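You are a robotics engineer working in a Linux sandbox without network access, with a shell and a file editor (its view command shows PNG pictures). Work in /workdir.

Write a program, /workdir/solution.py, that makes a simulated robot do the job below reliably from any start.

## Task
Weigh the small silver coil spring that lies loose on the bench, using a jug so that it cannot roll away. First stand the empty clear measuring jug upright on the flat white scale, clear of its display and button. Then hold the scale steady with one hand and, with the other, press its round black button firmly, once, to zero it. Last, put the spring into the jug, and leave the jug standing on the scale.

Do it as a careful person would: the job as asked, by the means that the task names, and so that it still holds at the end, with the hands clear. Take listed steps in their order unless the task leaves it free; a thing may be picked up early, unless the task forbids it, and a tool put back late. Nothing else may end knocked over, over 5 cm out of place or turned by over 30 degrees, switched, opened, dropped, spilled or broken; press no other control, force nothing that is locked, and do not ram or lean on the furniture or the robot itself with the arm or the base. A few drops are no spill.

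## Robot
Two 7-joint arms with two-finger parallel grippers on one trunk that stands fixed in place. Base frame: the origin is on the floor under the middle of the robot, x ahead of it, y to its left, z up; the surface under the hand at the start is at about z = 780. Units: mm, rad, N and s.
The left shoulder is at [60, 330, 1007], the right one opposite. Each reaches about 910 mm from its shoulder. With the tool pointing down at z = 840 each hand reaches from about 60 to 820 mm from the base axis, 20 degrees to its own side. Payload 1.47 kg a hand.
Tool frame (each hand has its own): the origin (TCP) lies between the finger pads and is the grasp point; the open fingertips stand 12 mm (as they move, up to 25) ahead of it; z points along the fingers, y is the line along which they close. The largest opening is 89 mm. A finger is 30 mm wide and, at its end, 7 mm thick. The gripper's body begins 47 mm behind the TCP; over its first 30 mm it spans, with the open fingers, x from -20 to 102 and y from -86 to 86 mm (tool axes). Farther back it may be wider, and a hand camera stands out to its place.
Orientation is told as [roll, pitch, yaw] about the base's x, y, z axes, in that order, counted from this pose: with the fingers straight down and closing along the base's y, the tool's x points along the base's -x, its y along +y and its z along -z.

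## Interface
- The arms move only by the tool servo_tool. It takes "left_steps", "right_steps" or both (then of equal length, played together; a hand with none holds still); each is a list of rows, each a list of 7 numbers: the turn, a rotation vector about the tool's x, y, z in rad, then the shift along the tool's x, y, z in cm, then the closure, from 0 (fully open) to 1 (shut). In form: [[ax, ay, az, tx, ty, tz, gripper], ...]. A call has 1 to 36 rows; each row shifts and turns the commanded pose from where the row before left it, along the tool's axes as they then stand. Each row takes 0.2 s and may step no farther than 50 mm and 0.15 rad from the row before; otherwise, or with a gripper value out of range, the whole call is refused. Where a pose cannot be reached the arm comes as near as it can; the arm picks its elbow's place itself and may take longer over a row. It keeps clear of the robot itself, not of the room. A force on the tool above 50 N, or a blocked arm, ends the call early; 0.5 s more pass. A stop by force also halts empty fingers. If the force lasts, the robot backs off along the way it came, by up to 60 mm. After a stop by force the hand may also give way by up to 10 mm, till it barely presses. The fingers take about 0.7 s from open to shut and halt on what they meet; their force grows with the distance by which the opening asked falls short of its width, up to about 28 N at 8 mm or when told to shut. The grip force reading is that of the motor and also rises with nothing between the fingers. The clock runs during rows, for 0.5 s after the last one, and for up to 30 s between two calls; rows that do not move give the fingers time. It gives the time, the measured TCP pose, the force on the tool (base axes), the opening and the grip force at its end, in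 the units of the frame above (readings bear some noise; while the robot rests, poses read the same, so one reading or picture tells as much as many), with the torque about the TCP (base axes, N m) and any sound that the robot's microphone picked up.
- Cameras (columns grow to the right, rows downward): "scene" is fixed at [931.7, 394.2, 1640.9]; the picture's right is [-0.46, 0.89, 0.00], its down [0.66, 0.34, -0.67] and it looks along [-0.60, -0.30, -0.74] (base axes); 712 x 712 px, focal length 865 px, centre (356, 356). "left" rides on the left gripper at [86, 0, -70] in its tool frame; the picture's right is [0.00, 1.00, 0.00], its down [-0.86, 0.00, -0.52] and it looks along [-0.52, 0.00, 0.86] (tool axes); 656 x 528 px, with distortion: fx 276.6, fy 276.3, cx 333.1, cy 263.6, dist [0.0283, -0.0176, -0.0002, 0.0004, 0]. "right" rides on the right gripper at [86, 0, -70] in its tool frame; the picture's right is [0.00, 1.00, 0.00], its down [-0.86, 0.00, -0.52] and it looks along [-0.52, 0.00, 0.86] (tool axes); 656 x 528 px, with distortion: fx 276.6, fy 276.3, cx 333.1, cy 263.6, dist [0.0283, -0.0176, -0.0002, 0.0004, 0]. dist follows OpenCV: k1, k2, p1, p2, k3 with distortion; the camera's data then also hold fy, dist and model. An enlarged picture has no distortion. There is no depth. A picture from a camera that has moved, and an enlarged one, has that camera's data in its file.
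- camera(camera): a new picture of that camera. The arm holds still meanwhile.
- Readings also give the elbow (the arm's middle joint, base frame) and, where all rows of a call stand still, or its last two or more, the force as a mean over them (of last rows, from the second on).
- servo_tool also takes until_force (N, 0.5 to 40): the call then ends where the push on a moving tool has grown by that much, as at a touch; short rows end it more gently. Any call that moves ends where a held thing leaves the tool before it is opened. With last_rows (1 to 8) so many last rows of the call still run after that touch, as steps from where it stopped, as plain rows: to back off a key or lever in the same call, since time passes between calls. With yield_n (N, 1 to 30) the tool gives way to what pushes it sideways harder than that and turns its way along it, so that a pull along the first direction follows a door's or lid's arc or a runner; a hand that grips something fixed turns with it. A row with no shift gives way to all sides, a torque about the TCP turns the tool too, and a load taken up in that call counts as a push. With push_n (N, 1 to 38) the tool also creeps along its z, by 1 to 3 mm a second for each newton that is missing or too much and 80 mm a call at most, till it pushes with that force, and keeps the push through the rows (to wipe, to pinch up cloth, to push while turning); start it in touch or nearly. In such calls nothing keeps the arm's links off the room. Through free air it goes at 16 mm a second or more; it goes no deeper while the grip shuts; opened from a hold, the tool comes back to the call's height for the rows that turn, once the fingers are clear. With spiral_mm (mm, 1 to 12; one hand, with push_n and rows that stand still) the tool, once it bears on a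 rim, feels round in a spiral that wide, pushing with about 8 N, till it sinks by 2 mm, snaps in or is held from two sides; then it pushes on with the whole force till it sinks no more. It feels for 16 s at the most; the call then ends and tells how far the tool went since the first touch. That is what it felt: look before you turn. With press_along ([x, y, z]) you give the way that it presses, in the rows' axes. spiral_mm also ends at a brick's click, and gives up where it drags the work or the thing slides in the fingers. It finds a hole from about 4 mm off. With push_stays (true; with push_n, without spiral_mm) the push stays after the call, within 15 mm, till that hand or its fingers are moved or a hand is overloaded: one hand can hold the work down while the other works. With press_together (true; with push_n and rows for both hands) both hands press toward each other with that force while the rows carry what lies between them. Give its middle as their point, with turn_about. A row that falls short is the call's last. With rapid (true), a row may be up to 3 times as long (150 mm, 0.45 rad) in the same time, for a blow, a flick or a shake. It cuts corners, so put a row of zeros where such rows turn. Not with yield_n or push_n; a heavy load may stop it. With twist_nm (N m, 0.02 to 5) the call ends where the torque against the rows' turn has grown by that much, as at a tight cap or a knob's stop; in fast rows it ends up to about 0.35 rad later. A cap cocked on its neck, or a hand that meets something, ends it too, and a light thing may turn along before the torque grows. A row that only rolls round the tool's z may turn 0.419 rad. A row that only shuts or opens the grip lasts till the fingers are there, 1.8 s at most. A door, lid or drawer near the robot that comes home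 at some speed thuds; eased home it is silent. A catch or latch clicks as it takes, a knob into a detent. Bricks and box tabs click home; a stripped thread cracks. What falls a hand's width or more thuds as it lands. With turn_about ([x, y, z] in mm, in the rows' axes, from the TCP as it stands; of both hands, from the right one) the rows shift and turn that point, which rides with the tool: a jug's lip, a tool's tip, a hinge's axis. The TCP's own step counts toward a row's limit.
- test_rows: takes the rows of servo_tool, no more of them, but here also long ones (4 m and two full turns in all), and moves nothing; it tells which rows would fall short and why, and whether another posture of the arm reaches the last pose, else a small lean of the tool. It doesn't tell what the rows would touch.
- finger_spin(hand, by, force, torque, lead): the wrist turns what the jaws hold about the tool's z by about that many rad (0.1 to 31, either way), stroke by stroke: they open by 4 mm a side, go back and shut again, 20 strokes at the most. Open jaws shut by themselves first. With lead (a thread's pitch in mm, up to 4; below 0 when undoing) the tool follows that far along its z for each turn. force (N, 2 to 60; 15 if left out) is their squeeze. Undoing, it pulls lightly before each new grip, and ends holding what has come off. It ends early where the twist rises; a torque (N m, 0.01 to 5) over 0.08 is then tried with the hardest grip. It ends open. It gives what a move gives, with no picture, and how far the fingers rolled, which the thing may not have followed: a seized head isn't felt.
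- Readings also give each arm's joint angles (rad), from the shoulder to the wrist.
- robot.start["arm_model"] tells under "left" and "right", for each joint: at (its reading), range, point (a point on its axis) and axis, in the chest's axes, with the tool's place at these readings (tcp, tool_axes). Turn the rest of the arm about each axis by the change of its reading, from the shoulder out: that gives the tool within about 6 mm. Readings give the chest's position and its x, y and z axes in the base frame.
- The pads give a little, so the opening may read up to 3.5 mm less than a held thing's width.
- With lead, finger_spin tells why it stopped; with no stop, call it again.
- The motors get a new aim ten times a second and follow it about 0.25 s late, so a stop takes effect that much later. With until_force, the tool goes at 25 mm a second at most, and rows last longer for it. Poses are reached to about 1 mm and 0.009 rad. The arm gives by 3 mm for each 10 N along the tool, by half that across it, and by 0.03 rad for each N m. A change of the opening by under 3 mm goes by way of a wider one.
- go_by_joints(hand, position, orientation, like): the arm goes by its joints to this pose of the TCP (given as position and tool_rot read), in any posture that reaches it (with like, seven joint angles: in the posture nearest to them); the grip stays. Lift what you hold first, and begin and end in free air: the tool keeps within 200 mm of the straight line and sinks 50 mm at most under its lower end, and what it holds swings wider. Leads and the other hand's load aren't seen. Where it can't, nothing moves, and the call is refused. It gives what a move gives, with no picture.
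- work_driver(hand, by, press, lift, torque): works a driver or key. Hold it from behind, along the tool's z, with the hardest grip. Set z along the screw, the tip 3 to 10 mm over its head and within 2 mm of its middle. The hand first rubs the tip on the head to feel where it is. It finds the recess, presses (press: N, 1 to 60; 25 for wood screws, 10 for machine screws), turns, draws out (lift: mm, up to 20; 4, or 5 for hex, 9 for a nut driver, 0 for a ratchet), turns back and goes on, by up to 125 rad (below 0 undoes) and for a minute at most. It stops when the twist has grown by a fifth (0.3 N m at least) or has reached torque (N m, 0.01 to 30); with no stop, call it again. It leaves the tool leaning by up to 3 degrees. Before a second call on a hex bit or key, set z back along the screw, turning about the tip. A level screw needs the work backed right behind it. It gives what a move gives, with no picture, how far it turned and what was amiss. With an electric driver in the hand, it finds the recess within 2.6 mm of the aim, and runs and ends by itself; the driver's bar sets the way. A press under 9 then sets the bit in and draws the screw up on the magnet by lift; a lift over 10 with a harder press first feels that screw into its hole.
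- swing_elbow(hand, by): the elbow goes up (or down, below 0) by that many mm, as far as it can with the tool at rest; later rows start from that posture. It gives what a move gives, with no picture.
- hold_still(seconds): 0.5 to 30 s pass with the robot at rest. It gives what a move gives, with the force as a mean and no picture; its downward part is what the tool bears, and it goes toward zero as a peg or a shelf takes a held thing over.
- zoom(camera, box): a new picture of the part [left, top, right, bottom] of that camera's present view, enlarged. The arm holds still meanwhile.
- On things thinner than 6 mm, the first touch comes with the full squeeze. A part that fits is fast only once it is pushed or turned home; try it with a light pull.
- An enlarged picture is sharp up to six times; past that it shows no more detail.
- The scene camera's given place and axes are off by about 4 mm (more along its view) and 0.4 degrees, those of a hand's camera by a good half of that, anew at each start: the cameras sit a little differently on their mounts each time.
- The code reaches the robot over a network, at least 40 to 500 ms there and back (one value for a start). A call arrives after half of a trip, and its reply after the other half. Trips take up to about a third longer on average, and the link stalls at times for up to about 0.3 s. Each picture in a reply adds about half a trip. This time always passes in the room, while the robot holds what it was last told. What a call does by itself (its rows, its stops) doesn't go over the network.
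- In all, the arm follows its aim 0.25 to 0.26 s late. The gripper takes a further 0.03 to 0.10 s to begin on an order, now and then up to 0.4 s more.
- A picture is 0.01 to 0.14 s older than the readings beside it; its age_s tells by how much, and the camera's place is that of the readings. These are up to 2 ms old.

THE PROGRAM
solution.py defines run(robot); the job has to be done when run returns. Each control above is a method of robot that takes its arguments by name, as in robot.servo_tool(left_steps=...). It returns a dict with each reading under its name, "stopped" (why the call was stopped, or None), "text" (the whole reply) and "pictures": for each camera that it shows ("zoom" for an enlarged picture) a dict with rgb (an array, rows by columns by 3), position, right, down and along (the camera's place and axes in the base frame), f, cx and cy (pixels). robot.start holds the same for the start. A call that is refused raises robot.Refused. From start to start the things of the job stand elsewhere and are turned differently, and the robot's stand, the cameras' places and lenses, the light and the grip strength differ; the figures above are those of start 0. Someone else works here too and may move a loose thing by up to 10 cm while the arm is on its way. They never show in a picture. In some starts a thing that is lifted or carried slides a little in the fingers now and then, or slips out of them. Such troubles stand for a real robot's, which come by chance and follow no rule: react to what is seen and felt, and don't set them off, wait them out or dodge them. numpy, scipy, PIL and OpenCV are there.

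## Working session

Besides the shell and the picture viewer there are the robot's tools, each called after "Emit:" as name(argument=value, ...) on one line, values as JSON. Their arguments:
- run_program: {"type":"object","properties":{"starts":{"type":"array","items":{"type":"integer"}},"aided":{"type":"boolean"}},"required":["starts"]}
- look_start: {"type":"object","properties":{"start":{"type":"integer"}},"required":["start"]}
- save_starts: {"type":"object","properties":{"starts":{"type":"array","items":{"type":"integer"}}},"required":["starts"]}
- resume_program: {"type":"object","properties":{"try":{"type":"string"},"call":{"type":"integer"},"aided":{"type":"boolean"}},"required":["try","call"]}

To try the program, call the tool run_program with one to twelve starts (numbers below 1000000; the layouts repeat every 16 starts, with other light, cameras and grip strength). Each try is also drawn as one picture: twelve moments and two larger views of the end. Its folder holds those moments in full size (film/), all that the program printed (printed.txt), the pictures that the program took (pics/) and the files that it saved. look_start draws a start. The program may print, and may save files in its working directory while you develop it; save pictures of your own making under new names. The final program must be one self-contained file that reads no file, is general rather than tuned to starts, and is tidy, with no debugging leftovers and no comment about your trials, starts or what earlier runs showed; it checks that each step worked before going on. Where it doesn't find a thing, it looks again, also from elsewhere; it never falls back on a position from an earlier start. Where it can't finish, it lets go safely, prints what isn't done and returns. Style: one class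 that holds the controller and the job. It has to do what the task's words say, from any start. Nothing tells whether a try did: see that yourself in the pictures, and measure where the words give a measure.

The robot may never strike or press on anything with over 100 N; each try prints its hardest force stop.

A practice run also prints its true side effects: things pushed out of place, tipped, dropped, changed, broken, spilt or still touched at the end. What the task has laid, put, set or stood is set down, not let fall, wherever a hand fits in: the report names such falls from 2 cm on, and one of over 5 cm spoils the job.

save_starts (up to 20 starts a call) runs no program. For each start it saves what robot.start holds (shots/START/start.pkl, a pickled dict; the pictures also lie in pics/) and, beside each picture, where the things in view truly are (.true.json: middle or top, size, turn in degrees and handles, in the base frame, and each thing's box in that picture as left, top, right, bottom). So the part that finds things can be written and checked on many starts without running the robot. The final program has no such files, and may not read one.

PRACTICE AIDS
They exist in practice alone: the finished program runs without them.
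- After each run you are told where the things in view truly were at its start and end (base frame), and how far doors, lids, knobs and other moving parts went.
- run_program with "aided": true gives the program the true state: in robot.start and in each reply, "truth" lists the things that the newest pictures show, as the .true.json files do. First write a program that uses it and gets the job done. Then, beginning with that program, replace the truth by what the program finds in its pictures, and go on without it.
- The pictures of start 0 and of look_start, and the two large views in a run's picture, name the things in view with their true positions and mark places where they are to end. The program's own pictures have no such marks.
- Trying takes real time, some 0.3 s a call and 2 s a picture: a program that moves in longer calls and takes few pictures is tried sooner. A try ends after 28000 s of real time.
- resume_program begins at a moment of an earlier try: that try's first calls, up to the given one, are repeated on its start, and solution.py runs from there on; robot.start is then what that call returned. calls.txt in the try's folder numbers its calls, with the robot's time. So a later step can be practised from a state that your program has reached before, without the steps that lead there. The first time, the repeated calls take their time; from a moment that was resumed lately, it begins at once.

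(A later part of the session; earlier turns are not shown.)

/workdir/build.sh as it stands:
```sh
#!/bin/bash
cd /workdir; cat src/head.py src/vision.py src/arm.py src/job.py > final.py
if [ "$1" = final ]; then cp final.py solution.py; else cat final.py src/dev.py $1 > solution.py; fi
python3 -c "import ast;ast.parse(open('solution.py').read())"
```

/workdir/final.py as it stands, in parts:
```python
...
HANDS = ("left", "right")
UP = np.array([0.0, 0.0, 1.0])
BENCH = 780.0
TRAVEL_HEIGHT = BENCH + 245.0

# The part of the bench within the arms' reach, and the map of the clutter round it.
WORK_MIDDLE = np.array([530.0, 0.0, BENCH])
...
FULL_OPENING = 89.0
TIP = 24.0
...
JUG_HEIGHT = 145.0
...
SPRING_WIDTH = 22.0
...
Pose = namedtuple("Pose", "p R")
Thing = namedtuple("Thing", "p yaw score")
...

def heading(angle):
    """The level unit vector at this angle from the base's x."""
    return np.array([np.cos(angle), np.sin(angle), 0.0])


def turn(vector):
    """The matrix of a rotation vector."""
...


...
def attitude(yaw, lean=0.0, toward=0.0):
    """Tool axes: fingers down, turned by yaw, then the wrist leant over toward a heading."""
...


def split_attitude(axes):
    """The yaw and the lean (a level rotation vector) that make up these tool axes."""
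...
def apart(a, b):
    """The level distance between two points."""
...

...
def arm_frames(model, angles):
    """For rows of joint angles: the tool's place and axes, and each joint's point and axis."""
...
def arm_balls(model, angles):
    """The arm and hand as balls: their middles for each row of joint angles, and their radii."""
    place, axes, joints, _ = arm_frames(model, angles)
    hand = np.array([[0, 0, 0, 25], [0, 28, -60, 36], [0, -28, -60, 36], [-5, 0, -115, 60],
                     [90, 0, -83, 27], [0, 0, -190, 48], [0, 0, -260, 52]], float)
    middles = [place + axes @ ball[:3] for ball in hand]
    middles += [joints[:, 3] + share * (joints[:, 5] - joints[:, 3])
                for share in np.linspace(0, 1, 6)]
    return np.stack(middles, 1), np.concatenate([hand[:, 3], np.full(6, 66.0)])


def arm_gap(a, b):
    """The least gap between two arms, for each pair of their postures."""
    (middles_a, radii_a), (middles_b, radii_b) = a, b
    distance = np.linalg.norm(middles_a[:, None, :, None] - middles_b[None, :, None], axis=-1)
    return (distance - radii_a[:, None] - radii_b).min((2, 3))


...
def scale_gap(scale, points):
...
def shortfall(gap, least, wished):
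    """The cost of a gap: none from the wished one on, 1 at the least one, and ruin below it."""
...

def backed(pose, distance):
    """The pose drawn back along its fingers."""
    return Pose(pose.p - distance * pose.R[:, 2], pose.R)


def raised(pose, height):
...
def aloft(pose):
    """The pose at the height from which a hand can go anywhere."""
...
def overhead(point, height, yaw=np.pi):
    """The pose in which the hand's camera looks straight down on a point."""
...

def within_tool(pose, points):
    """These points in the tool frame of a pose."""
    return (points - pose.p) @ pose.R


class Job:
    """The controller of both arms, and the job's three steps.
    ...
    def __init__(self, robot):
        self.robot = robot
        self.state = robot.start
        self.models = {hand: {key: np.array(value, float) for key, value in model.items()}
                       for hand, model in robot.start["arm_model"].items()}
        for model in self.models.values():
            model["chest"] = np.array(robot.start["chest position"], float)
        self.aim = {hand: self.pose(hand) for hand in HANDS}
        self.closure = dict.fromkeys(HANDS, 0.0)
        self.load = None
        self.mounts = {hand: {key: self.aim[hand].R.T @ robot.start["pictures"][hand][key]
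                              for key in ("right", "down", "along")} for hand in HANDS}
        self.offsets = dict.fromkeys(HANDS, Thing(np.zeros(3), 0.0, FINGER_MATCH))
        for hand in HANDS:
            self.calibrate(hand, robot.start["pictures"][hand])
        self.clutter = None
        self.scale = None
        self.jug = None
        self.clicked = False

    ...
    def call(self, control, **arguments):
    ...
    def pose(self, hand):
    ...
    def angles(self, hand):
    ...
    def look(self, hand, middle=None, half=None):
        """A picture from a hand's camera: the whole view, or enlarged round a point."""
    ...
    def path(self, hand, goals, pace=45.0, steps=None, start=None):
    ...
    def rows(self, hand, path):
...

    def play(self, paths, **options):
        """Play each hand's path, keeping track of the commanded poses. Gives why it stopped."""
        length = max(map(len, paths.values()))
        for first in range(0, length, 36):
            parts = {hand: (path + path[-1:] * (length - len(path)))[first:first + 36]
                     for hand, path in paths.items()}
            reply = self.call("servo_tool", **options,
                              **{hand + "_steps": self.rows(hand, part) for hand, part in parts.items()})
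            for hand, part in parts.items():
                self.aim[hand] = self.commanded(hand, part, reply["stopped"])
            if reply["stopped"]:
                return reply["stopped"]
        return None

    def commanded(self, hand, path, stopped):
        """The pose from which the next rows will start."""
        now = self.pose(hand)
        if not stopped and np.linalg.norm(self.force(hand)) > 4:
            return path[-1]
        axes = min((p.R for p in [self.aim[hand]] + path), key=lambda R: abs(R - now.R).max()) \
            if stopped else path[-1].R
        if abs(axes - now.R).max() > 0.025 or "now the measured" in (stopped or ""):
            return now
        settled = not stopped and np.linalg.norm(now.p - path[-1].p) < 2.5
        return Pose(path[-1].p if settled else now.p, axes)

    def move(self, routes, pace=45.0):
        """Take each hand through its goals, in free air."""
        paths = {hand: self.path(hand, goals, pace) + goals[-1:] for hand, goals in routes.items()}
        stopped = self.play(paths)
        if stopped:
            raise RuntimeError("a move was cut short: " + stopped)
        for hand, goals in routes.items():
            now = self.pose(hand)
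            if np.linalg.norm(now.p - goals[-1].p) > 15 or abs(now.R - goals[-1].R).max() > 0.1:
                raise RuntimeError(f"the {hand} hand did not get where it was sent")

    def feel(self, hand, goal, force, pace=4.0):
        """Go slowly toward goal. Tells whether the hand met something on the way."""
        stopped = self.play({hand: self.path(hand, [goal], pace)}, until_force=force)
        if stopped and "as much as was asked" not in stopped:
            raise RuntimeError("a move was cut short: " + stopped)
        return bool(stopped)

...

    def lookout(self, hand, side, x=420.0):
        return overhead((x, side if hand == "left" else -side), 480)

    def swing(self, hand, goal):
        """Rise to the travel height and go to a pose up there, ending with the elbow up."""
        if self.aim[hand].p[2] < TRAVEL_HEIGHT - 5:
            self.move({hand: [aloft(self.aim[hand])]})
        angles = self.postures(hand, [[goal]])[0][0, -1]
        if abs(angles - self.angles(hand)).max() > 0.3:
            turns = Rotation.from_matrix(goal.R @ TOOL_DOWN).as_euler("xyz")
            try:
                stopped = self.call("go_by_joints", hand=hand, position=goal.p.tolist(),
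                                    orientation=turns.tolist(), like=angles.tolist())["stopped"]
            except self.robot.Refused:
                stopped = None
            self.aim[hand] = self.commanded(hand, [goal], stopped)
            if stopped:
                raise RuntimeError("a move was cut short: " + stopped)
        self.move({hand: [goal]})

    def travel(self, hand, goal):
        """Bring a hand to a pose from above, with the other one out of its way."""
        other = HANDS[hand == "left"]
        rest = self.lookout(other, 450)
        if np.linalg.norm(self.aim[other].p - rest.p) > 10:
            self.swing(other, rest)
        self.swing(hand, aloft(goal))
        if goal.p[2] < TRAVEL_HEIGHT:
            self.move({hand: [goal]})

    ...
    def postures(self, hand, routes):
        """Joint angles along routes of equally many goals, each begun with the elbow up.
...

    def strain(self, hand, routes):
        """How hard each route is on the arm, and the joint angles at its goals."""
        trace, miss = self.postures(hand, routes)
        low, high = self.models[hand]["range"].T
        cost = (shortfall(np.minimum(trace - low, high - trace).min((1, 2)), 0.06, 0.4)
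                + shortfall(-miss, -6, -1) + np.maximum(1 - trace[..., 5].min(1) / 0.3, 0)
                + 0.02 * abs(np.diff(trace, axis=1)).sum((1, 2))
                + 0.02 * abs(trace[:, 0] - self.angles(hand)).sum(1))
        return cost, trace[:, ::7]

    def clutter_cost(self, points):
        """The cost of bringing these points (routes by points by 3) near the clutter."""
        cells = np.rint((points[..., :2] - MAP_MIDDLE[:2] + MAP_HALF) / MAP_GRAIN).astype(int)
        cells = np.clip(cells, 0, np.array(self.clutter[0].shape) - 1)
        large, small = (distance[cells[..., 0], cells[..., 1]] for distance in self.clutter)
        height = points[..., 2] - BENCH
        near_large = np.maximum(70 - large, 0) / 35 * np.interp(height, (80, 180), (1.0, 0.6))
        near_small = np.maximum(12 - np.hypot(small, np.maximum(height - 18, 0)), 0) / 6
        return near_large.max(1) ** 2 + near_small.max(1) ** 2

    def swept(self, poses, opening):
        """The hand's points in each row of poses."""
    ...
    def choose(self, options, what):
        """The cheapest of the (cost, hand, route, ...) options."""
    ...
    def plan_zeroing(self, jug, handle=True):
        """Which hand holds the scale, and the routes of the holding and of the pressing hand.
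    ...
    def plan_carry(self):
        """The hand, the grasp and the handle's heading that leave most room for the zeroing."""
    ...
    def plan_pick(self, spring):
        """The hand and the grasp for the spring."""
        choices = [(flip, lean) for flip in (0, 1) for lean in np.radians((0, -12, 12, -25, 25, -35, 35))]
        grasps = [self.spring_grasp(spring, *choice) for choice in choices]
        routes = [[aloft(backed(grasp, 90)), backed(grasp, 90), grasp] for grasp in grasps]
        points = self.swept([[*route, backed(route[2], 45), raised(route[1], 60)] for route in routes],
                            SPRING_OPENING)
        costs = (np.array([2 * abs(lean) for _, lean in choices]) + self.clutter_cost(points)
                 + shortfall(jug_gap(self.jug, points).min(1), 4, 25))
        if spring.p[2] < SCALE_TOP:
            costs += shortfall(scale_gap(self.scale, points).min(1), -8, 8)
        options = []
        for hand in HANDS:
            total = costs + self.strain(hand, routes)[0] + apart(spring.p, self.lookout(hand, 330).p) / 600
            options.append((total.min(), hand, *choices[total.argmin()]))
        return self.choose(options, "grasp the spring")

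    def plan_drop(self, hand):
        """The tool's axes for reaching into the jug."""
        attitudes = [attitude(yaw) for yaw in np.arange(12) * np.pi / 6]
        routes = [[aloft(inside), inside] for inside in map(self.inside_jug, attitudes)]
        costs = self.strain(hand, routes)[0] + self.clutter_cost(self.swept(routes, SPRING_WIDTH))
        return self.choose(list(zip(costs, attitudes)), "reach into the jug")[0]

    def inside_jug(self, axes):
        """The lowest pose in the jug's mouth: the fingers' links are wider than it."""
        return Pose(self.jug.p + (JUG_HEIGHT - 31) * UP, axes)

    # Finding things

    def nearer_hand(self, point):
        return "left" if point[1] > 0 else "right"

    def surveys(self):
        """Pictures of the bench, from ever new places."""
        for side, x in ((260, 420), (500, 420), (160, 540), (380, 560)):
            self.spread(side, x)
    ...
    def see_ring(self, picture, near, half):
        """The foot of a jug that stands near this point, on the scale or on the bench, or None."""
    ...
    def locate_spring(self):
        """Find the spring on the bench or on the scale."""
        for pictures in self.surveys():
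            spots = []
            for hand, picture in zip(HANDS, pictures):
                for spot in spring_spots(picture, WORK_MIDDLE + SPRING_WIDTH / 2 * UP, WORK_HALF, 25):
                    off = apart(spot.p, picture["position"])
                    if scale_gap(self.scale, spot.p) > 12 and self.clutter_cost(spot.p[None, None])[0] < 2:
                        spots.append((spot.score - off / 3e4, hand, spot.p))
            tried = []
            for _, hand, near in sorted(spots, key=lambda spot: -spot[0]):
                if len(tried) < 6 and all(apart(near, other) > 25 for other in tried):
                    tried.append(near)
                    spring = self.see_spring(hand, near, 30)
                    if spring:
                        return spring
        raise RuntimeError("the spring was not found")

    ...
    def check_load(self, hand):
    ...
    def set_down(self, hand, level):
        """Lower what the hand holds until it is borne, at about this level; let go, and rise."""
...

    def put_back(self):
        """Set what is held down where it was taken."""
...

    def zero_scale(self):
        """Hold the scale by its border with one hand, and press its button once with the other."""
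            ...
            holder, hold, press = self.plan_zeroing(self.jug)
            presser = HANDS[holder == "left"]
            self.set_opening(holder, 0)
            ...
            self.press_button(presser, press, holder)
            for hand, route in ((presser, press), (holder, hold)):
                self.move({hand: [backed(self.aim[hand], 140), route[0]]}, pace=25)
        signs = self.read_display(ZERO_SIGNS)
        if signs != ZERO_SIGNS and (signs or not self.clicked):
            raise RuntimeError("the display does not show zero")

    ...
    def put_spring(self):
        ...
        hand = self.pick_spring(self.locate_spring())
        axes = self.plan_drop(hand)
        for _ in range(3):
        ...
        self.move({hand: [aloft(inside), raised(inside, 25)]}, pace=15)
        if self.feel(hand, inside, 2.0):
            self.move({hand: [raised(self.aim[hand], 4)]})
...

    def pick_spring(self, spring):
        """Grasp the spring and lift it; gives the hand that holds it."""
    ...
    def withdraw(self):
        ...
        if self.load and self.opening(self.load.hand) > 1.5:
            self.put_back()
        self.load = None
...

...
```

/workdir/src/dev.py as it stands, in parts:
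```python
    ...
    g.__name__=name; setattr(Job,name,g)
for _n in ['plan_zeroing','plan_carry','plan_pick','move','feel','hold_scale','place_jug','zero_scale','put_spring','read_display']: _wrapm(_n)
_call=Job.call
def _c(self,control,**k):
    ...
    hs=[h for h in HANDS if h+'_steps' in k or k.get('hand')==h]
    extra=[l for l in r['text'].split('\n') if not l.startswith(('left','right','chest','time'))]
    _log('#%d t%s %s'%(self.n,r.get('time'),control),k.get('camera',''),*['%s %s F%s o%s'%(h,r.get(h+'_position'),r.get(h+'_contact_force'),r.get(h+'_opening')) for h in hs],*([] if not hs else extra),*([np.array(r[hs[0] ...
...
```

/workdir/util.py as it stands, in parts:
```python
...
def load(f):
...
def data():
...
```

View /workdir/m.png

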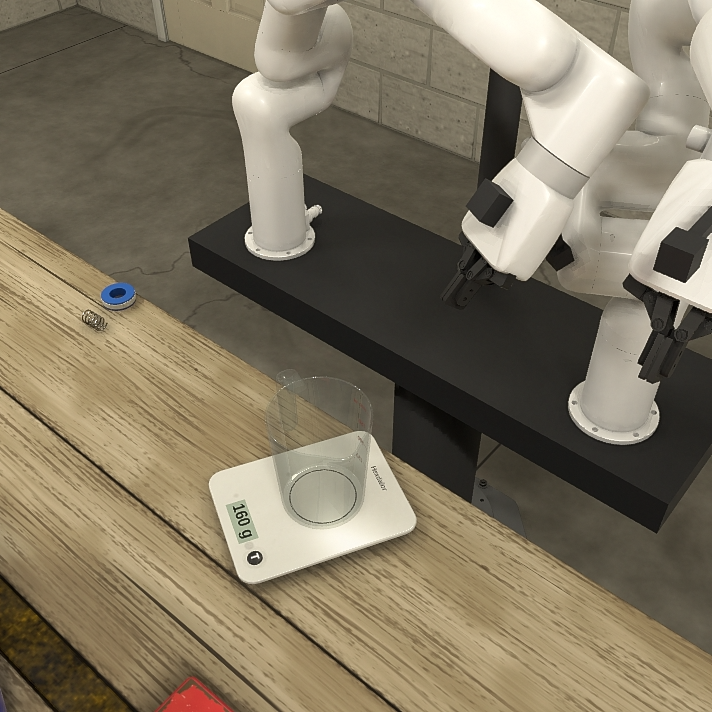

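```bash
cd /workdir && cat > t15.py <<'E'
import pickle,re,glob
exec(open('final.py').read())
np.set_printoptions(suppress=True,precision=0,linewidth=200)
class R: pass
r=R(); r.start=pickle.load(open('shots/10/start.pkl','rb')); j=Job(r)
L=np.array([[-0.525, -0.824, 0.007, 2.361, 0.295, 1.134, -0.583]]);Q=np.array([[1.482, 0.428, -0.082, 1.388, -0.541, 1.548, -1.168]])
print(arm_frames(j.models['left'],L)[2],arm_frames(j.models['right'],Q)[2])
a,b=arm_balls(j.models['left'],L),arm_balls(j.models['right'],Q)
d=np.linalg.norm(a[0][0][:,None]-b[0][0][None],axis=-1)-a[1][:,None]-b[1];print(d[5:,3:])
print(j.models['left']['axis']*100)
E
python3 t15.py; for s in 17 20 21 25 26 27 28 29 30 31; do grep -h "plan_zeroing" runs/016_start$s/log.txt | tail -1 | cut -c50-300; done
```

```text
[[[  60.  330. 1007.]
  [  60.  330. 1007.]
  [-126.  222. 1206.]
  [ -95.  240. 1244.]
  [ 200.  408. 1334.]
  [ 200.  408. 1334.]
  [ 305.  450. 1284.]]] [[[  60. -330. 1007.]
  [  60. -330. 1007.]
  [  71. -209. 1273.]
  [  79. -162. 1252.]
  [ 137.  185. 1244.]
  [ 137.  185. 1244.]
  [ 197.  231. 1148.]]]
[[201. 287. 175. 150. 534. 466. 398. 330. 263. 198.]
 [233. 321. 195. 154. 529. 461. 394. 327. 262. 199.]
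 [211. 238. 165. 120. 306. 249. 197. 153. 121. 106.]
 [169. 208. 116.  62. 318. 256. 196. 141.  95.  63.]
 [140. 191.  80.  16. 341. 275. 209. 146.  88.  39.]
 [127. 192.  66.  -2. 373. 304. 236. 169. 104.  42.]
 [134. 210.  78.  19. 412. 342. 273. 205. 137.  71.]
 [158. 242. 113.  67. 456. 387. 319. 250. 183. 117.]]
[[   0.    0. -100.]
 [  99.   14.    0.]
 [  11.  -75.  -65.]
 [  72.   51.  -47.]
 [ -68.   67.  -31.]
 [  70.   71.   -0.]
 [   0.    0.  100.]]
-> [right [P([ 507.  -97. 1025.] y108 l21@-72) P([507. -97. 960.] y108 l21@-72) P([490. -46. 820.] y108 l21@-72)] [P([ 392.  174. 1025.] y-134 l15@-224) P([392. 174. 971.] y-134 l15@-224) P([421. 147. 826.] y-134 l15@-224)]] 1.5s
] -> [left [P([ 368.  224. 1025.] y-80 l14@-260) P([368. 224. 967.] y-80 l14@-260) P([374. 188. 821.] y-80 l14@-260)] [P([ 368.   21. 1025.] y128 l15@-142) P([368.  21. 971.] y128 l15@-142) P([399.  44. 826.] y128 l15@-142)]] 1.5s
 -> [right [P([ 638.   13. 1025.] y106 l21@-74) P([638.  13. 960.] y106 l21@-74) P([623.  65. 820.] y106 l21@-74)] [P([ 425.  197. 1025.] y-100 l15@-190) P([425. 197. 971.] y-100 l15@-190) P([464. 191. 826.] y-100 l15@-190)]] 1.4s
] -> [left [P([ 617.  239. 1025.] y-87 l21@-267) P([617. 239. 960.] y-87 l21@-267) P([620. 186. 820.] y-87 l21@-267)] [P([ 600.  -84. 1025.] y176 l15@-94) P([600. -84. 971.] y176 l15@-94) P([603. -45. 826.] y176 l15@-94)]] 1.4s
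-> [right [P([ 275.  191. 1025.] y-28 l35@-208) P([275. 191. 941.] y-28 l35@-208) P([350. 150. 818.] y-28 l35@-208)] [P([ 603.  144. 1025.] y-89 l8@1) P([603. 144. 974.] y-89 l8@1) P([582. 144. 826.] y-89 l8@1)]] 1.4s
 -> [left [P([ 536.  176. 1025.] y-116 l14@64) P([536. 176. 967.] y-116 l14@64) P([520. 144. 821.] y-116 l14@64)] [P([ 415.   13. 1025.] y90 l15@-180) P([415.  13. 971.] y90 l15@-180) P([454.  13. 826.] y90 l15@-180)]] 1.4s
)] -> [right [P([ 454.   45. 1025.] y84 l21@-96) P([454.  45. 960.] y84 l21@-96) P([460.  98. 820.] y84 l21@-96)] [P([ 461.  338. 1025.] y-157 l15@-247) P([461. 338. 971.] y-157 l15@-247) P([476. 302. 826.] y-157 l15@-247)]] 1.5s
] -> [right [P([ 488.  -58. 1025.] y68 l21@-112) P([488. -58. 960.] y68 l21@-112) P([508.  -8. 820.] y68 l21@-112)] [P([ 577.  222. 1025.] y-174 l15@-264) P([577. 222. 971.] y-174 l15@-264) P([581. 183. 826.] y-174 l15@-264)]] 1.4s
] -> [right [P([ 390.   -7. 1025.] y14 l21@-166) P([390.  -7. 960.] y14 l21@-166) P([442.   6. 820.] y14 l21@-166)] [P([ 641.  113. 1025.] y-91 l22@89) P([641. 113. 968.] y-91 l22@89) P([640.  57. 828.] y-91 l22@89)]] 1.4s
)] -> [left [P([ 400.  128. 1025.] y-71 l21@-251) P([400. 128. 960.] y-71 l21@-251) P([417.  78. 820.] y-71 l21@-251)] [P([ 579. -100. 1025.] y-115 l15@-25) P([ 579. -100.  971.] y-115 l15@-25) P([544. -83. 826.] y-115 l15@-25)]] 1.5s
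```

```bash
cd /workdir && cat > ed.py <<'E'
def sub(f,a,b,n=1):
    s=open(f).read(); assert s.count(a)>=1,(f,a)
    if n==1: assert s.count(a)==1,(f,a,s.count(a))
    open(f,'w').write(s.replace(a,b))
def between(f,a,b,new):
    s=open(f).read(); assert s.count(a)==1,(f,a,s.count(a)); i=s.index(a); k=s.index(b,i+1) if b else len(s)
    open(f,'w').write(s[:i]+new+s[k:])
H,V,A,J='src/head.py','src/vision.py','src/arm.py','src/job.py'
E
python3 - <<'E'
exec(open('ed.py').read())
between(A,'    middles += [joints[:, 3] + share','def arm_gap','''    middles += list(np.linspace(joints[:, 3], joints[:, 5], 6))
    middles += list(np.linspace(joints[:, 1], joints[:, 3], 4, endpoint=False))
    return np.stack(middles, 1), np.concatenate([hand[:, 3], np.full(10, 66.0)])


''')
sub(J,'''        self.clutter = None
''','''        self.resting = {hand: arm_balls(self.models[hand],
                                        self.postures(hand, [[lookout(hand, REST)]])[0][0])
                        for hand in HANDS}
        self.missed = {hand: [] for hand in HANDS}
        self.clutter = None
''')
between(J,'    def lookout(self','    def swing(self','')
sub(A,'''def within_tool(''','''def lookout(hand, side, x=420.0):
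    """The pose from which a hand surveys the bench, this far out on its own side."""
    return overhead((x, side if hand == "left" else -side), 480)


def within_tool(''')
sub(J,'self.lookout(other, 450)','lookout(other, REST)')
sub(J,'self.lookout(','lookout(',0)
sub(H,'''TRAVEL_HEIGHT = BENCH + 245.0
''','''TRAVEL_HEIGHT = BENCH + 245.0
REST = 450.0
''')
sub(H,'''def heading(angle):''','''def other(hand):
    return "right" if hand == "left" else "left"


def heading(angle):''')
sub(J,'''        other = HANDS[hand == "left"]
        rest = lookout(other, REST)
        if np.linalg.norm(self.aim[other].p - rest.p) > 10:
            self.swing(other, rest)
''','''        self.rest(other(hand))
''')
sub(J,'''    def travel(self, hand, goal):''','''    def rest(self, hand):
        """Take a hand out of the other one's way."""
        if np.linalg.norm(self.aim[hand].p - lookout(hand, REST).p) > 10:
            self.swing(hand, lookout(hand, REST))

    def travel(self, hand, goal):''')
sub(J,'HANDS[hand == "left"]','other(hand)')
sub(J,'HANDS[holder == "left"]','other(holder)')
sub(J,'all(apart(near, other) > 25 for other in tried)','all(apart(near, spot) > 25 for spot in tried)')
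between(J,'    def move(self, routes','    def feel(self','''    def move(self, hand, *goals, pace=45.0):
        """Take a hand through these goals, in free air. Later plans avoid goals that it missed."""
        stopped = self.play(hand, self.path(hand, goals, pace) + [goals[-1]])
        if stopped or not alike(self.pose(hand), goals[-1], 15, 0.1):
            self.missed[hand] += goals
            raise RuntimeError(f"the {hand} hand did not get where it was sent: {stopped}")

''')
between(J,'    def play(self, paths','    def commanded(self','''    def play(self, hand, path, **options):
        """Play a path, keeping track of the commanded pose. Gives why it stopped, if it did."""
        for first in range(0, len(path), 36):
            part = path[first:first + 36]
            reply = self.call("servo_tool", **{hand + "_steps": self.rows(hand, part)}, **options)
            self.aim[hand] = self.commanded(hand, part, reply["stopped"])
            if reply["stopped"]:
                return reply["stopped"]
        return None

''')
sub(A,'''def backed(pose''','''def alike(a, b, distance, angle):
    """Whether two poses lie within this distance and about this angle of each other."""
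    return np.linalg.norm(a.p - b.p) < distance and abs(a.R - b.R).max() < angle


def backed(pose''')
import re
s=open(J).read()
s,n=re.subn(r'self\.move\(\{hand: \[(.*)\]\}',r'self.move(hand, \1',s); print(n)
s,n=re.subn(r'self\.play\(\{hand: (.*?)\}',r'self.play(hand, \1',s); print(n)
open(J,'w').write(s)
between(J,'    def strain(self','    def clutter_cost','''    def strain(self, hand, routes):
        """How hard each route is on the arm while the other rests, and the angles at its goals."""
        trace, miss = self.postures(hand, routes)
        goals = trace[:, ::7]
        low, high = self.models[hand]["range"].T
        gap = arm_gap(arm_balls(self.models[hand], goals.reshape(-1, 7)), self.resting[other(hand)])
        missed = [sum(any(alike(goal, pose, 50, 0.3) for goal in route) for pose in self.missed[hand])
                  for route in routes]
        cost = (shortfall(np.minimum(trace - low, high - trace).min((1, 2)), 0.06, 0.4)
                + shortfall(-miss, -6, -1) + np.maximum(1 - trace[..., 5].min(1) / 0.3, 0)
                + shortfall(gap.reshape(len(routes), -1).min(1), 15, 70) + 3.0 * np.array(missed)
                + 0.02 * abs(np.diff(trace, axis=1)).sum((1, 2))
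                + 0.02 * abs(trace[:, 0] - self.angles(hand)).sum(1))
        return cost, goals

''')
sub(J,'''            for hand, route in ((presser, press), (holder, hold)):
                self.move(hand, backed(self.aim[hand], 140), route[0], pace=25)
''','''            for hand, route in ((presser, press), (holder, hold)):
                self.move(hand, backed(self.aim[hand], 140), route[0], pace=25)
                self.rest(presser)
''')
sub(J,'''            total = costs + self.strain(hand, routes)[0] + apart(spring.p, lookout(hand, 330).p) / 600
''','''            total = costs + self.strain(hand, routes)[0] + min(self.rate_drops(hand)[0], 6.0)
''')
sub(J,'"""The hand and the grasp for the spring."""','"""The hand and the grasp for the spring; rather a hand that also reaches the jug."""')
between(J,'    def plan_drop(self','    # Finding things','''    def drop_route(self, axes):
        """The way into the jug's mouth, as deep as the fingers' links let the hand go."""
        inside = Pose(self.jug.p + JUG_HEIGHT * UP + 31 * axes[:, 2], axes)
        return [aloft(backed(inside, 90)), backed(inside, 90), inside]

    def rate_drops(self, hand):
        """The cost and the tool's axes of this hand's best way into the jug."""
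        ways = [(yaw, lean) for yaw in np.arange(12) * np.pi / 6 for lean in np.radians((0, 8, 16))]
        routes = [self.drop_route(attitude(yaw, lean, yaw)) for yaw, lean in ways]
        costs = (self.strain(hand, routes)[0] + [2 * lean for _, lean in ways]
                 + self.clutter_cost(self.swept(routes, SPRING_WIDTH)))
        return costs.min(), routes[costs.argmin()][0].R

    def plan_relay(self, hand):
        """The pose in which to lay the held spring on free bench that both hands reach."""
        poses = [Pose(np.array([x, y, BENCH + TIP]), turn(angle * UP) @ self.load.grasp.R)
                 for x in (450, 500, 550) for y in range(-200, 201, 50) for angle in (-1, 0, 1)]
        routes = [[aloft(backed(pose, 90)), pose] for pose in poses]
        points = self.swept(routes, FULL_OPENING)
        costs = (self.strain(hand, routes)[0] + self.strain(other(hand), routes)[0]
                 + self.clutter_cost(points) + shortfall(scale_gap(self.scale, points).min(1), 30, 90))
        return self.choose(list(zip(costs, poses)), "pass the spring to the other hand")[0]

''')
between(J,'    def put_back(self','    def zero_scale','''    def lay(self, pose):
        """Bring what is held to the place for which this pose is the grasp, and set it down."""
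        hand = self.load.hand
        if self.load.name == "spring":
            self.travel(hand, backed(pose, 90))
        self.move(hand, raised(pose, min(self.aim[hand].p[2] - pose.p[2], 40)), pace=20)
        self.set_down(hand, pose.p[2])

''')
sub(J,'self.put_back()','self.lay(self.load.grasp)')
between(J,'        axes = self.plan_drop(hand)','        if self.feel(hand, inside','''        if not np.isfinite(self.rate_drops(hand)[0]):
            self.lay(self.plan_relay(hand))
            hand = self.pick_spring(self.locate_spring())
        for _ in range(3):
            axes, = self.choose([self.rate_drops(hand)], "reach into the jug")
            self.travel(hand, self.drop_route(axes)[0])
            self.check_load(hand)
            ring = self.see_ring(self.look(hand), self.jug.p, 110)
            if ring is None:
                raise RuntimeError("the jug is out of sight")
            moved, self.jug = apart(ring.p, self.jug.p), self.jug._replace(p=ring.p)
            if moved < 8:
                break
        above, before, inside = self.drop_route(axes)
        self.move(hand, above, before, backed(inside, 25), pace=15)
''')
sub(J,'''            self.move(hand, raised(self.aim[hand], 4))
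''','''            self.move(hand, backed(self.aim[hand], 4))
''')
sub(J,'self.move(hand, aloft(inside), pace=20)','self.move(hand, before, above, pace=20)')
s=open('src/dev.py').read()
s=s.replace("'plan_pick',","'plan_pick','rate_drops','plan_relay',")
s=s.replace("if not l.startswith(('left','right','chest','time'))]","if not l.startswith(('left_','right_','chest','time')) and 'joints allow' not in l]")
open('src/dev.py','w').write(s)
E
./build.sh; grep -n "self.move(\|self.play(" src/job.py | cut -c1-130 | head -40
cat > t16.py <<'E'
"""offline planning on all layouts from the truth"""
import pickle,re,glob,json,time,sys
exec(open('final.py').read())
np.set_printoptions(suppress=True,precision=2,linewidth=200)
from util import data
class R: pass
D=data()
def sh(v):
    y,l=split_attitude(v.R); return 'P(%s y%.0f l%.0f@%.0f)'%(np.round(v.p),np.degrees(y),np.degrees(np.linalg.norm(l)),np.degrees(np.arctan2(l[1],l[0]))-90)
_c=Job.choose
def ch(self,o,w):
    print('[%.1f]'%min(x[0] for x in o),end=' '); return _c(self,o,w)
Job.choose=ch
L={}
for f in sorted(glob.glob('runs/01[0156]_start*/log.txt')):
    t=open(f).read(); m=[re.search(k+r' \[(.*?)\] y(\S+) t',t) for k in('ing jug','s scale',' spring')]
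    if all(m): L[int(f.split('start')[1].split('/')[0])%16]=[(np.array(eval(x.group(1))),np.radians(float(x.group(2)))) for x in m]
for k,(ju,sc,sp) in sorted(L.items()):
    r=R(); r.start=pickle.load(open('shots/%d/start.pkl'%k,'rb')); j=Job(r)
    j.clutter=[np.full((141,451),1e3)]*2
    j.scale=Thing(sc[0]+9*UP,sc[1],1); j.jug=Thing(ju[0]-13.5*heading(ju[1])-72*UP,ju[1],1)
    print(k,end=' ');t=time.time()
    h,tg,a,f=j.plan_carry(); j.jug=tg
    ho,hr,pr=j.plan_zeroing(tg)
    p=j.plan_pick(Thing(sp[0],sp[1],1)); c,ax=j.rate_drops(p[0])
    print(h,ho,sh(hr[2]),sh(pr[2]),p[0],p[1],'%.0f'%np.degrees(p[2]),'drop %.1f'%c,sh(j.drop_route(ax)[2])[-14:],'%.0fs'%(time.time()-t))
E
python3 t16.py
```

```text
21
3
138:        stopped = self.play(hand, self.path(hand, goals, pace) + [goals[-1]])
145:        stopped = self.play(hand, self.path(hand, [goal], pace), until_force=force)
161:            self.move(hand, aloft(self.aim[hand]))
173:        self.move(hand, goal)
185:            self.move(hand, goal)
521:        self.move(hand, raised(take, 52), pace=15)
529:        self.move(hand, lifted, pace=10)
531:            self.move(hand, over, pace=22)
539:        self.move(hand, over, pace=10)
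570:        self.move(hand, backed(self.aim[hand], 60), pace=15)
577:        self.move(hand, raised(pose, min(self.aim[hand].p[2] - pose.p[2], 40)), pace=20)
590:                self.move(hand, backed(self.aim[hand], 140), route[0], pace=25)
602:            self.move(hand, goal, pace=20)
605:        self.move(hand, raised(touch, 17), pace=12)
618:            self.play(hand, [goal] * 3)
625:        self.move(hand, route[1], backed(route[2], 70), pace=20)
631:        self.move(hand, backed(raised(touch, 9), 25), raised(touch, 9), pace=10)
635:        stopped = self.play(hand, stroke + self.path(hand, [start], pace=6, start=home))
657:        self.move(hand, above, before, backed(inside, 25), pace=15)
659:            self.move(hand, backed(self.aim[hand], 4))
663:        self.move(hand, before, above, pace=20)
678:            self.move(hand, backed(grasp, distance), pace=25)
682:            self.move(hand, raised(self.aim[hand], 1.5))
687:        self.move(hand, backed(grasp, 90), pace=20)
707:                self.move(hand, clear, aloft(clear), pace=20)
0 [0.9] [0.5] [0.9] [0.1] left right P([ 494. -105.  820.] y84 l21@-96) P([411. 110. 826.] y22 l15@-248) right 0 0 drop 0.0 2.] y0 l0@-90) 3s
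1 [1.0] [0.5] [1.0] [0.1] left right P([586. -11. 820.] y109 l21@-71) P([420. 149. 826.] y47 l15@-223) right 0 0 drop 0.0 2.] y0 l0@-90) 3s
2 [1.3] [0.6] [1.3] [0.2] left left P([458. 177. 820.] y-56 l21@-236) P([622.  50. 826.] y-160 l22@-70) right 0 0 drop 0.0 2.] y0 l0@-90) 3s
3 [1.2] [0.8] [1.2] [0.2] left left P([433. -95. 821.] y-82 l14@-262) P([ 452. -240.  826.] y126 l15@-144) right 0 0 drop 0.1 ] y-30 l0@-90) 3s
4 [1.0] [0.5] [1.0] [0.2] left left P([581. 185. 820.] y-152 l21@28) P([399.  44. 826.] y-52 l15@-142) right 0 0 drop 0.0 2.] y0 l0@-90) 3s
5 [1.1] [0.5] [1.1] [0.2] left right P([625.  64. 820.] y106 l21@-74) P([465. 189. 826.] y80 l15@-190) left 1 0 drop 0.1 .] y30 l0@-90) 3s
6 [1.2] [1.1] [1.2] [0.1] left right P([507.  80. 820.] y137 l21@-43) P([356. 215. 826.] y-105 l8@-195) right 0 0 drop 0.1 2.] y0 l0@-90) 3s
7 [1.2] [0.5] [1.2] [0.2] left right P([ 567. -105.  820.] y144 l21@-36) P([ 368. -106.  828.] y-17 l22@-197) right 1 0 drop 0.0 2.] y0 l0@-90) 3s
8 [1.1] [0.3] [1.1] [0.2] left right P([ 582. -133.  820.] y140 l21@-40) P([396. -59. 828.] y-9 l22@-189) right 1 0 drop 0.0 2.] y0 l0@-90) 3s
9 [0.9] [0.6] [0.9] [0.2] left left P([629. 186. 820.] y-123 l21@57) P([605. -43. 826.] y175 l15@-95) left 0 0 drop 0.1 ] y-90 l0@-90) 4s
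10 [1.2] [0.7] [1.2] [0.1] left right P([355. 145. 820.] y7 l21@-173) P([586. 143. 826.] y104 l15@14) right 1 0 drop 0.0 2.] y0 l0@-90) 3s
11 [1.1] [0.6] [1.1] [0.1] left right P([631. -78. 820.] y117 l21@-63) P([450.  14. 826.] y91 l15@-179) right 0 0 drop 0.0 2.] y0 l0@-90) 3s
12 [1.0] [0.5] [1.0] [0.2] left right P([558.  87. 820.] y84 l21@-96) P([475. 302. 826.] y-158 l15@-248) left 0 0 drop 0.1 ] y-60 l0@-90) 4s
13 [0.9] [0.5] [0.9] [0.2] left right P([600. -47. 820.] y68 l21@-112) P([579. 183. 826.] y-174 l15@-264) left 1 0 drop 0.1 ] y-90 l0@-90) 3s
14 [1.0] [0.8] [1.0] [0.1] left right P([443.   6. 820.] y14 l21@-166) P([640.  61. 826.] y147 l15@57) right 1 0 drop 0.0 2.] y0 l0@-90) 3s
15 [1.0] [0.5] [1.0] [0.2] left left P([419.  78. 820.] y-71 l21@-251) P([544. -84. 826.] y-115 l15@-25) right 1 0 drop 0.1 2.] y0 l0@-90) 3s
```

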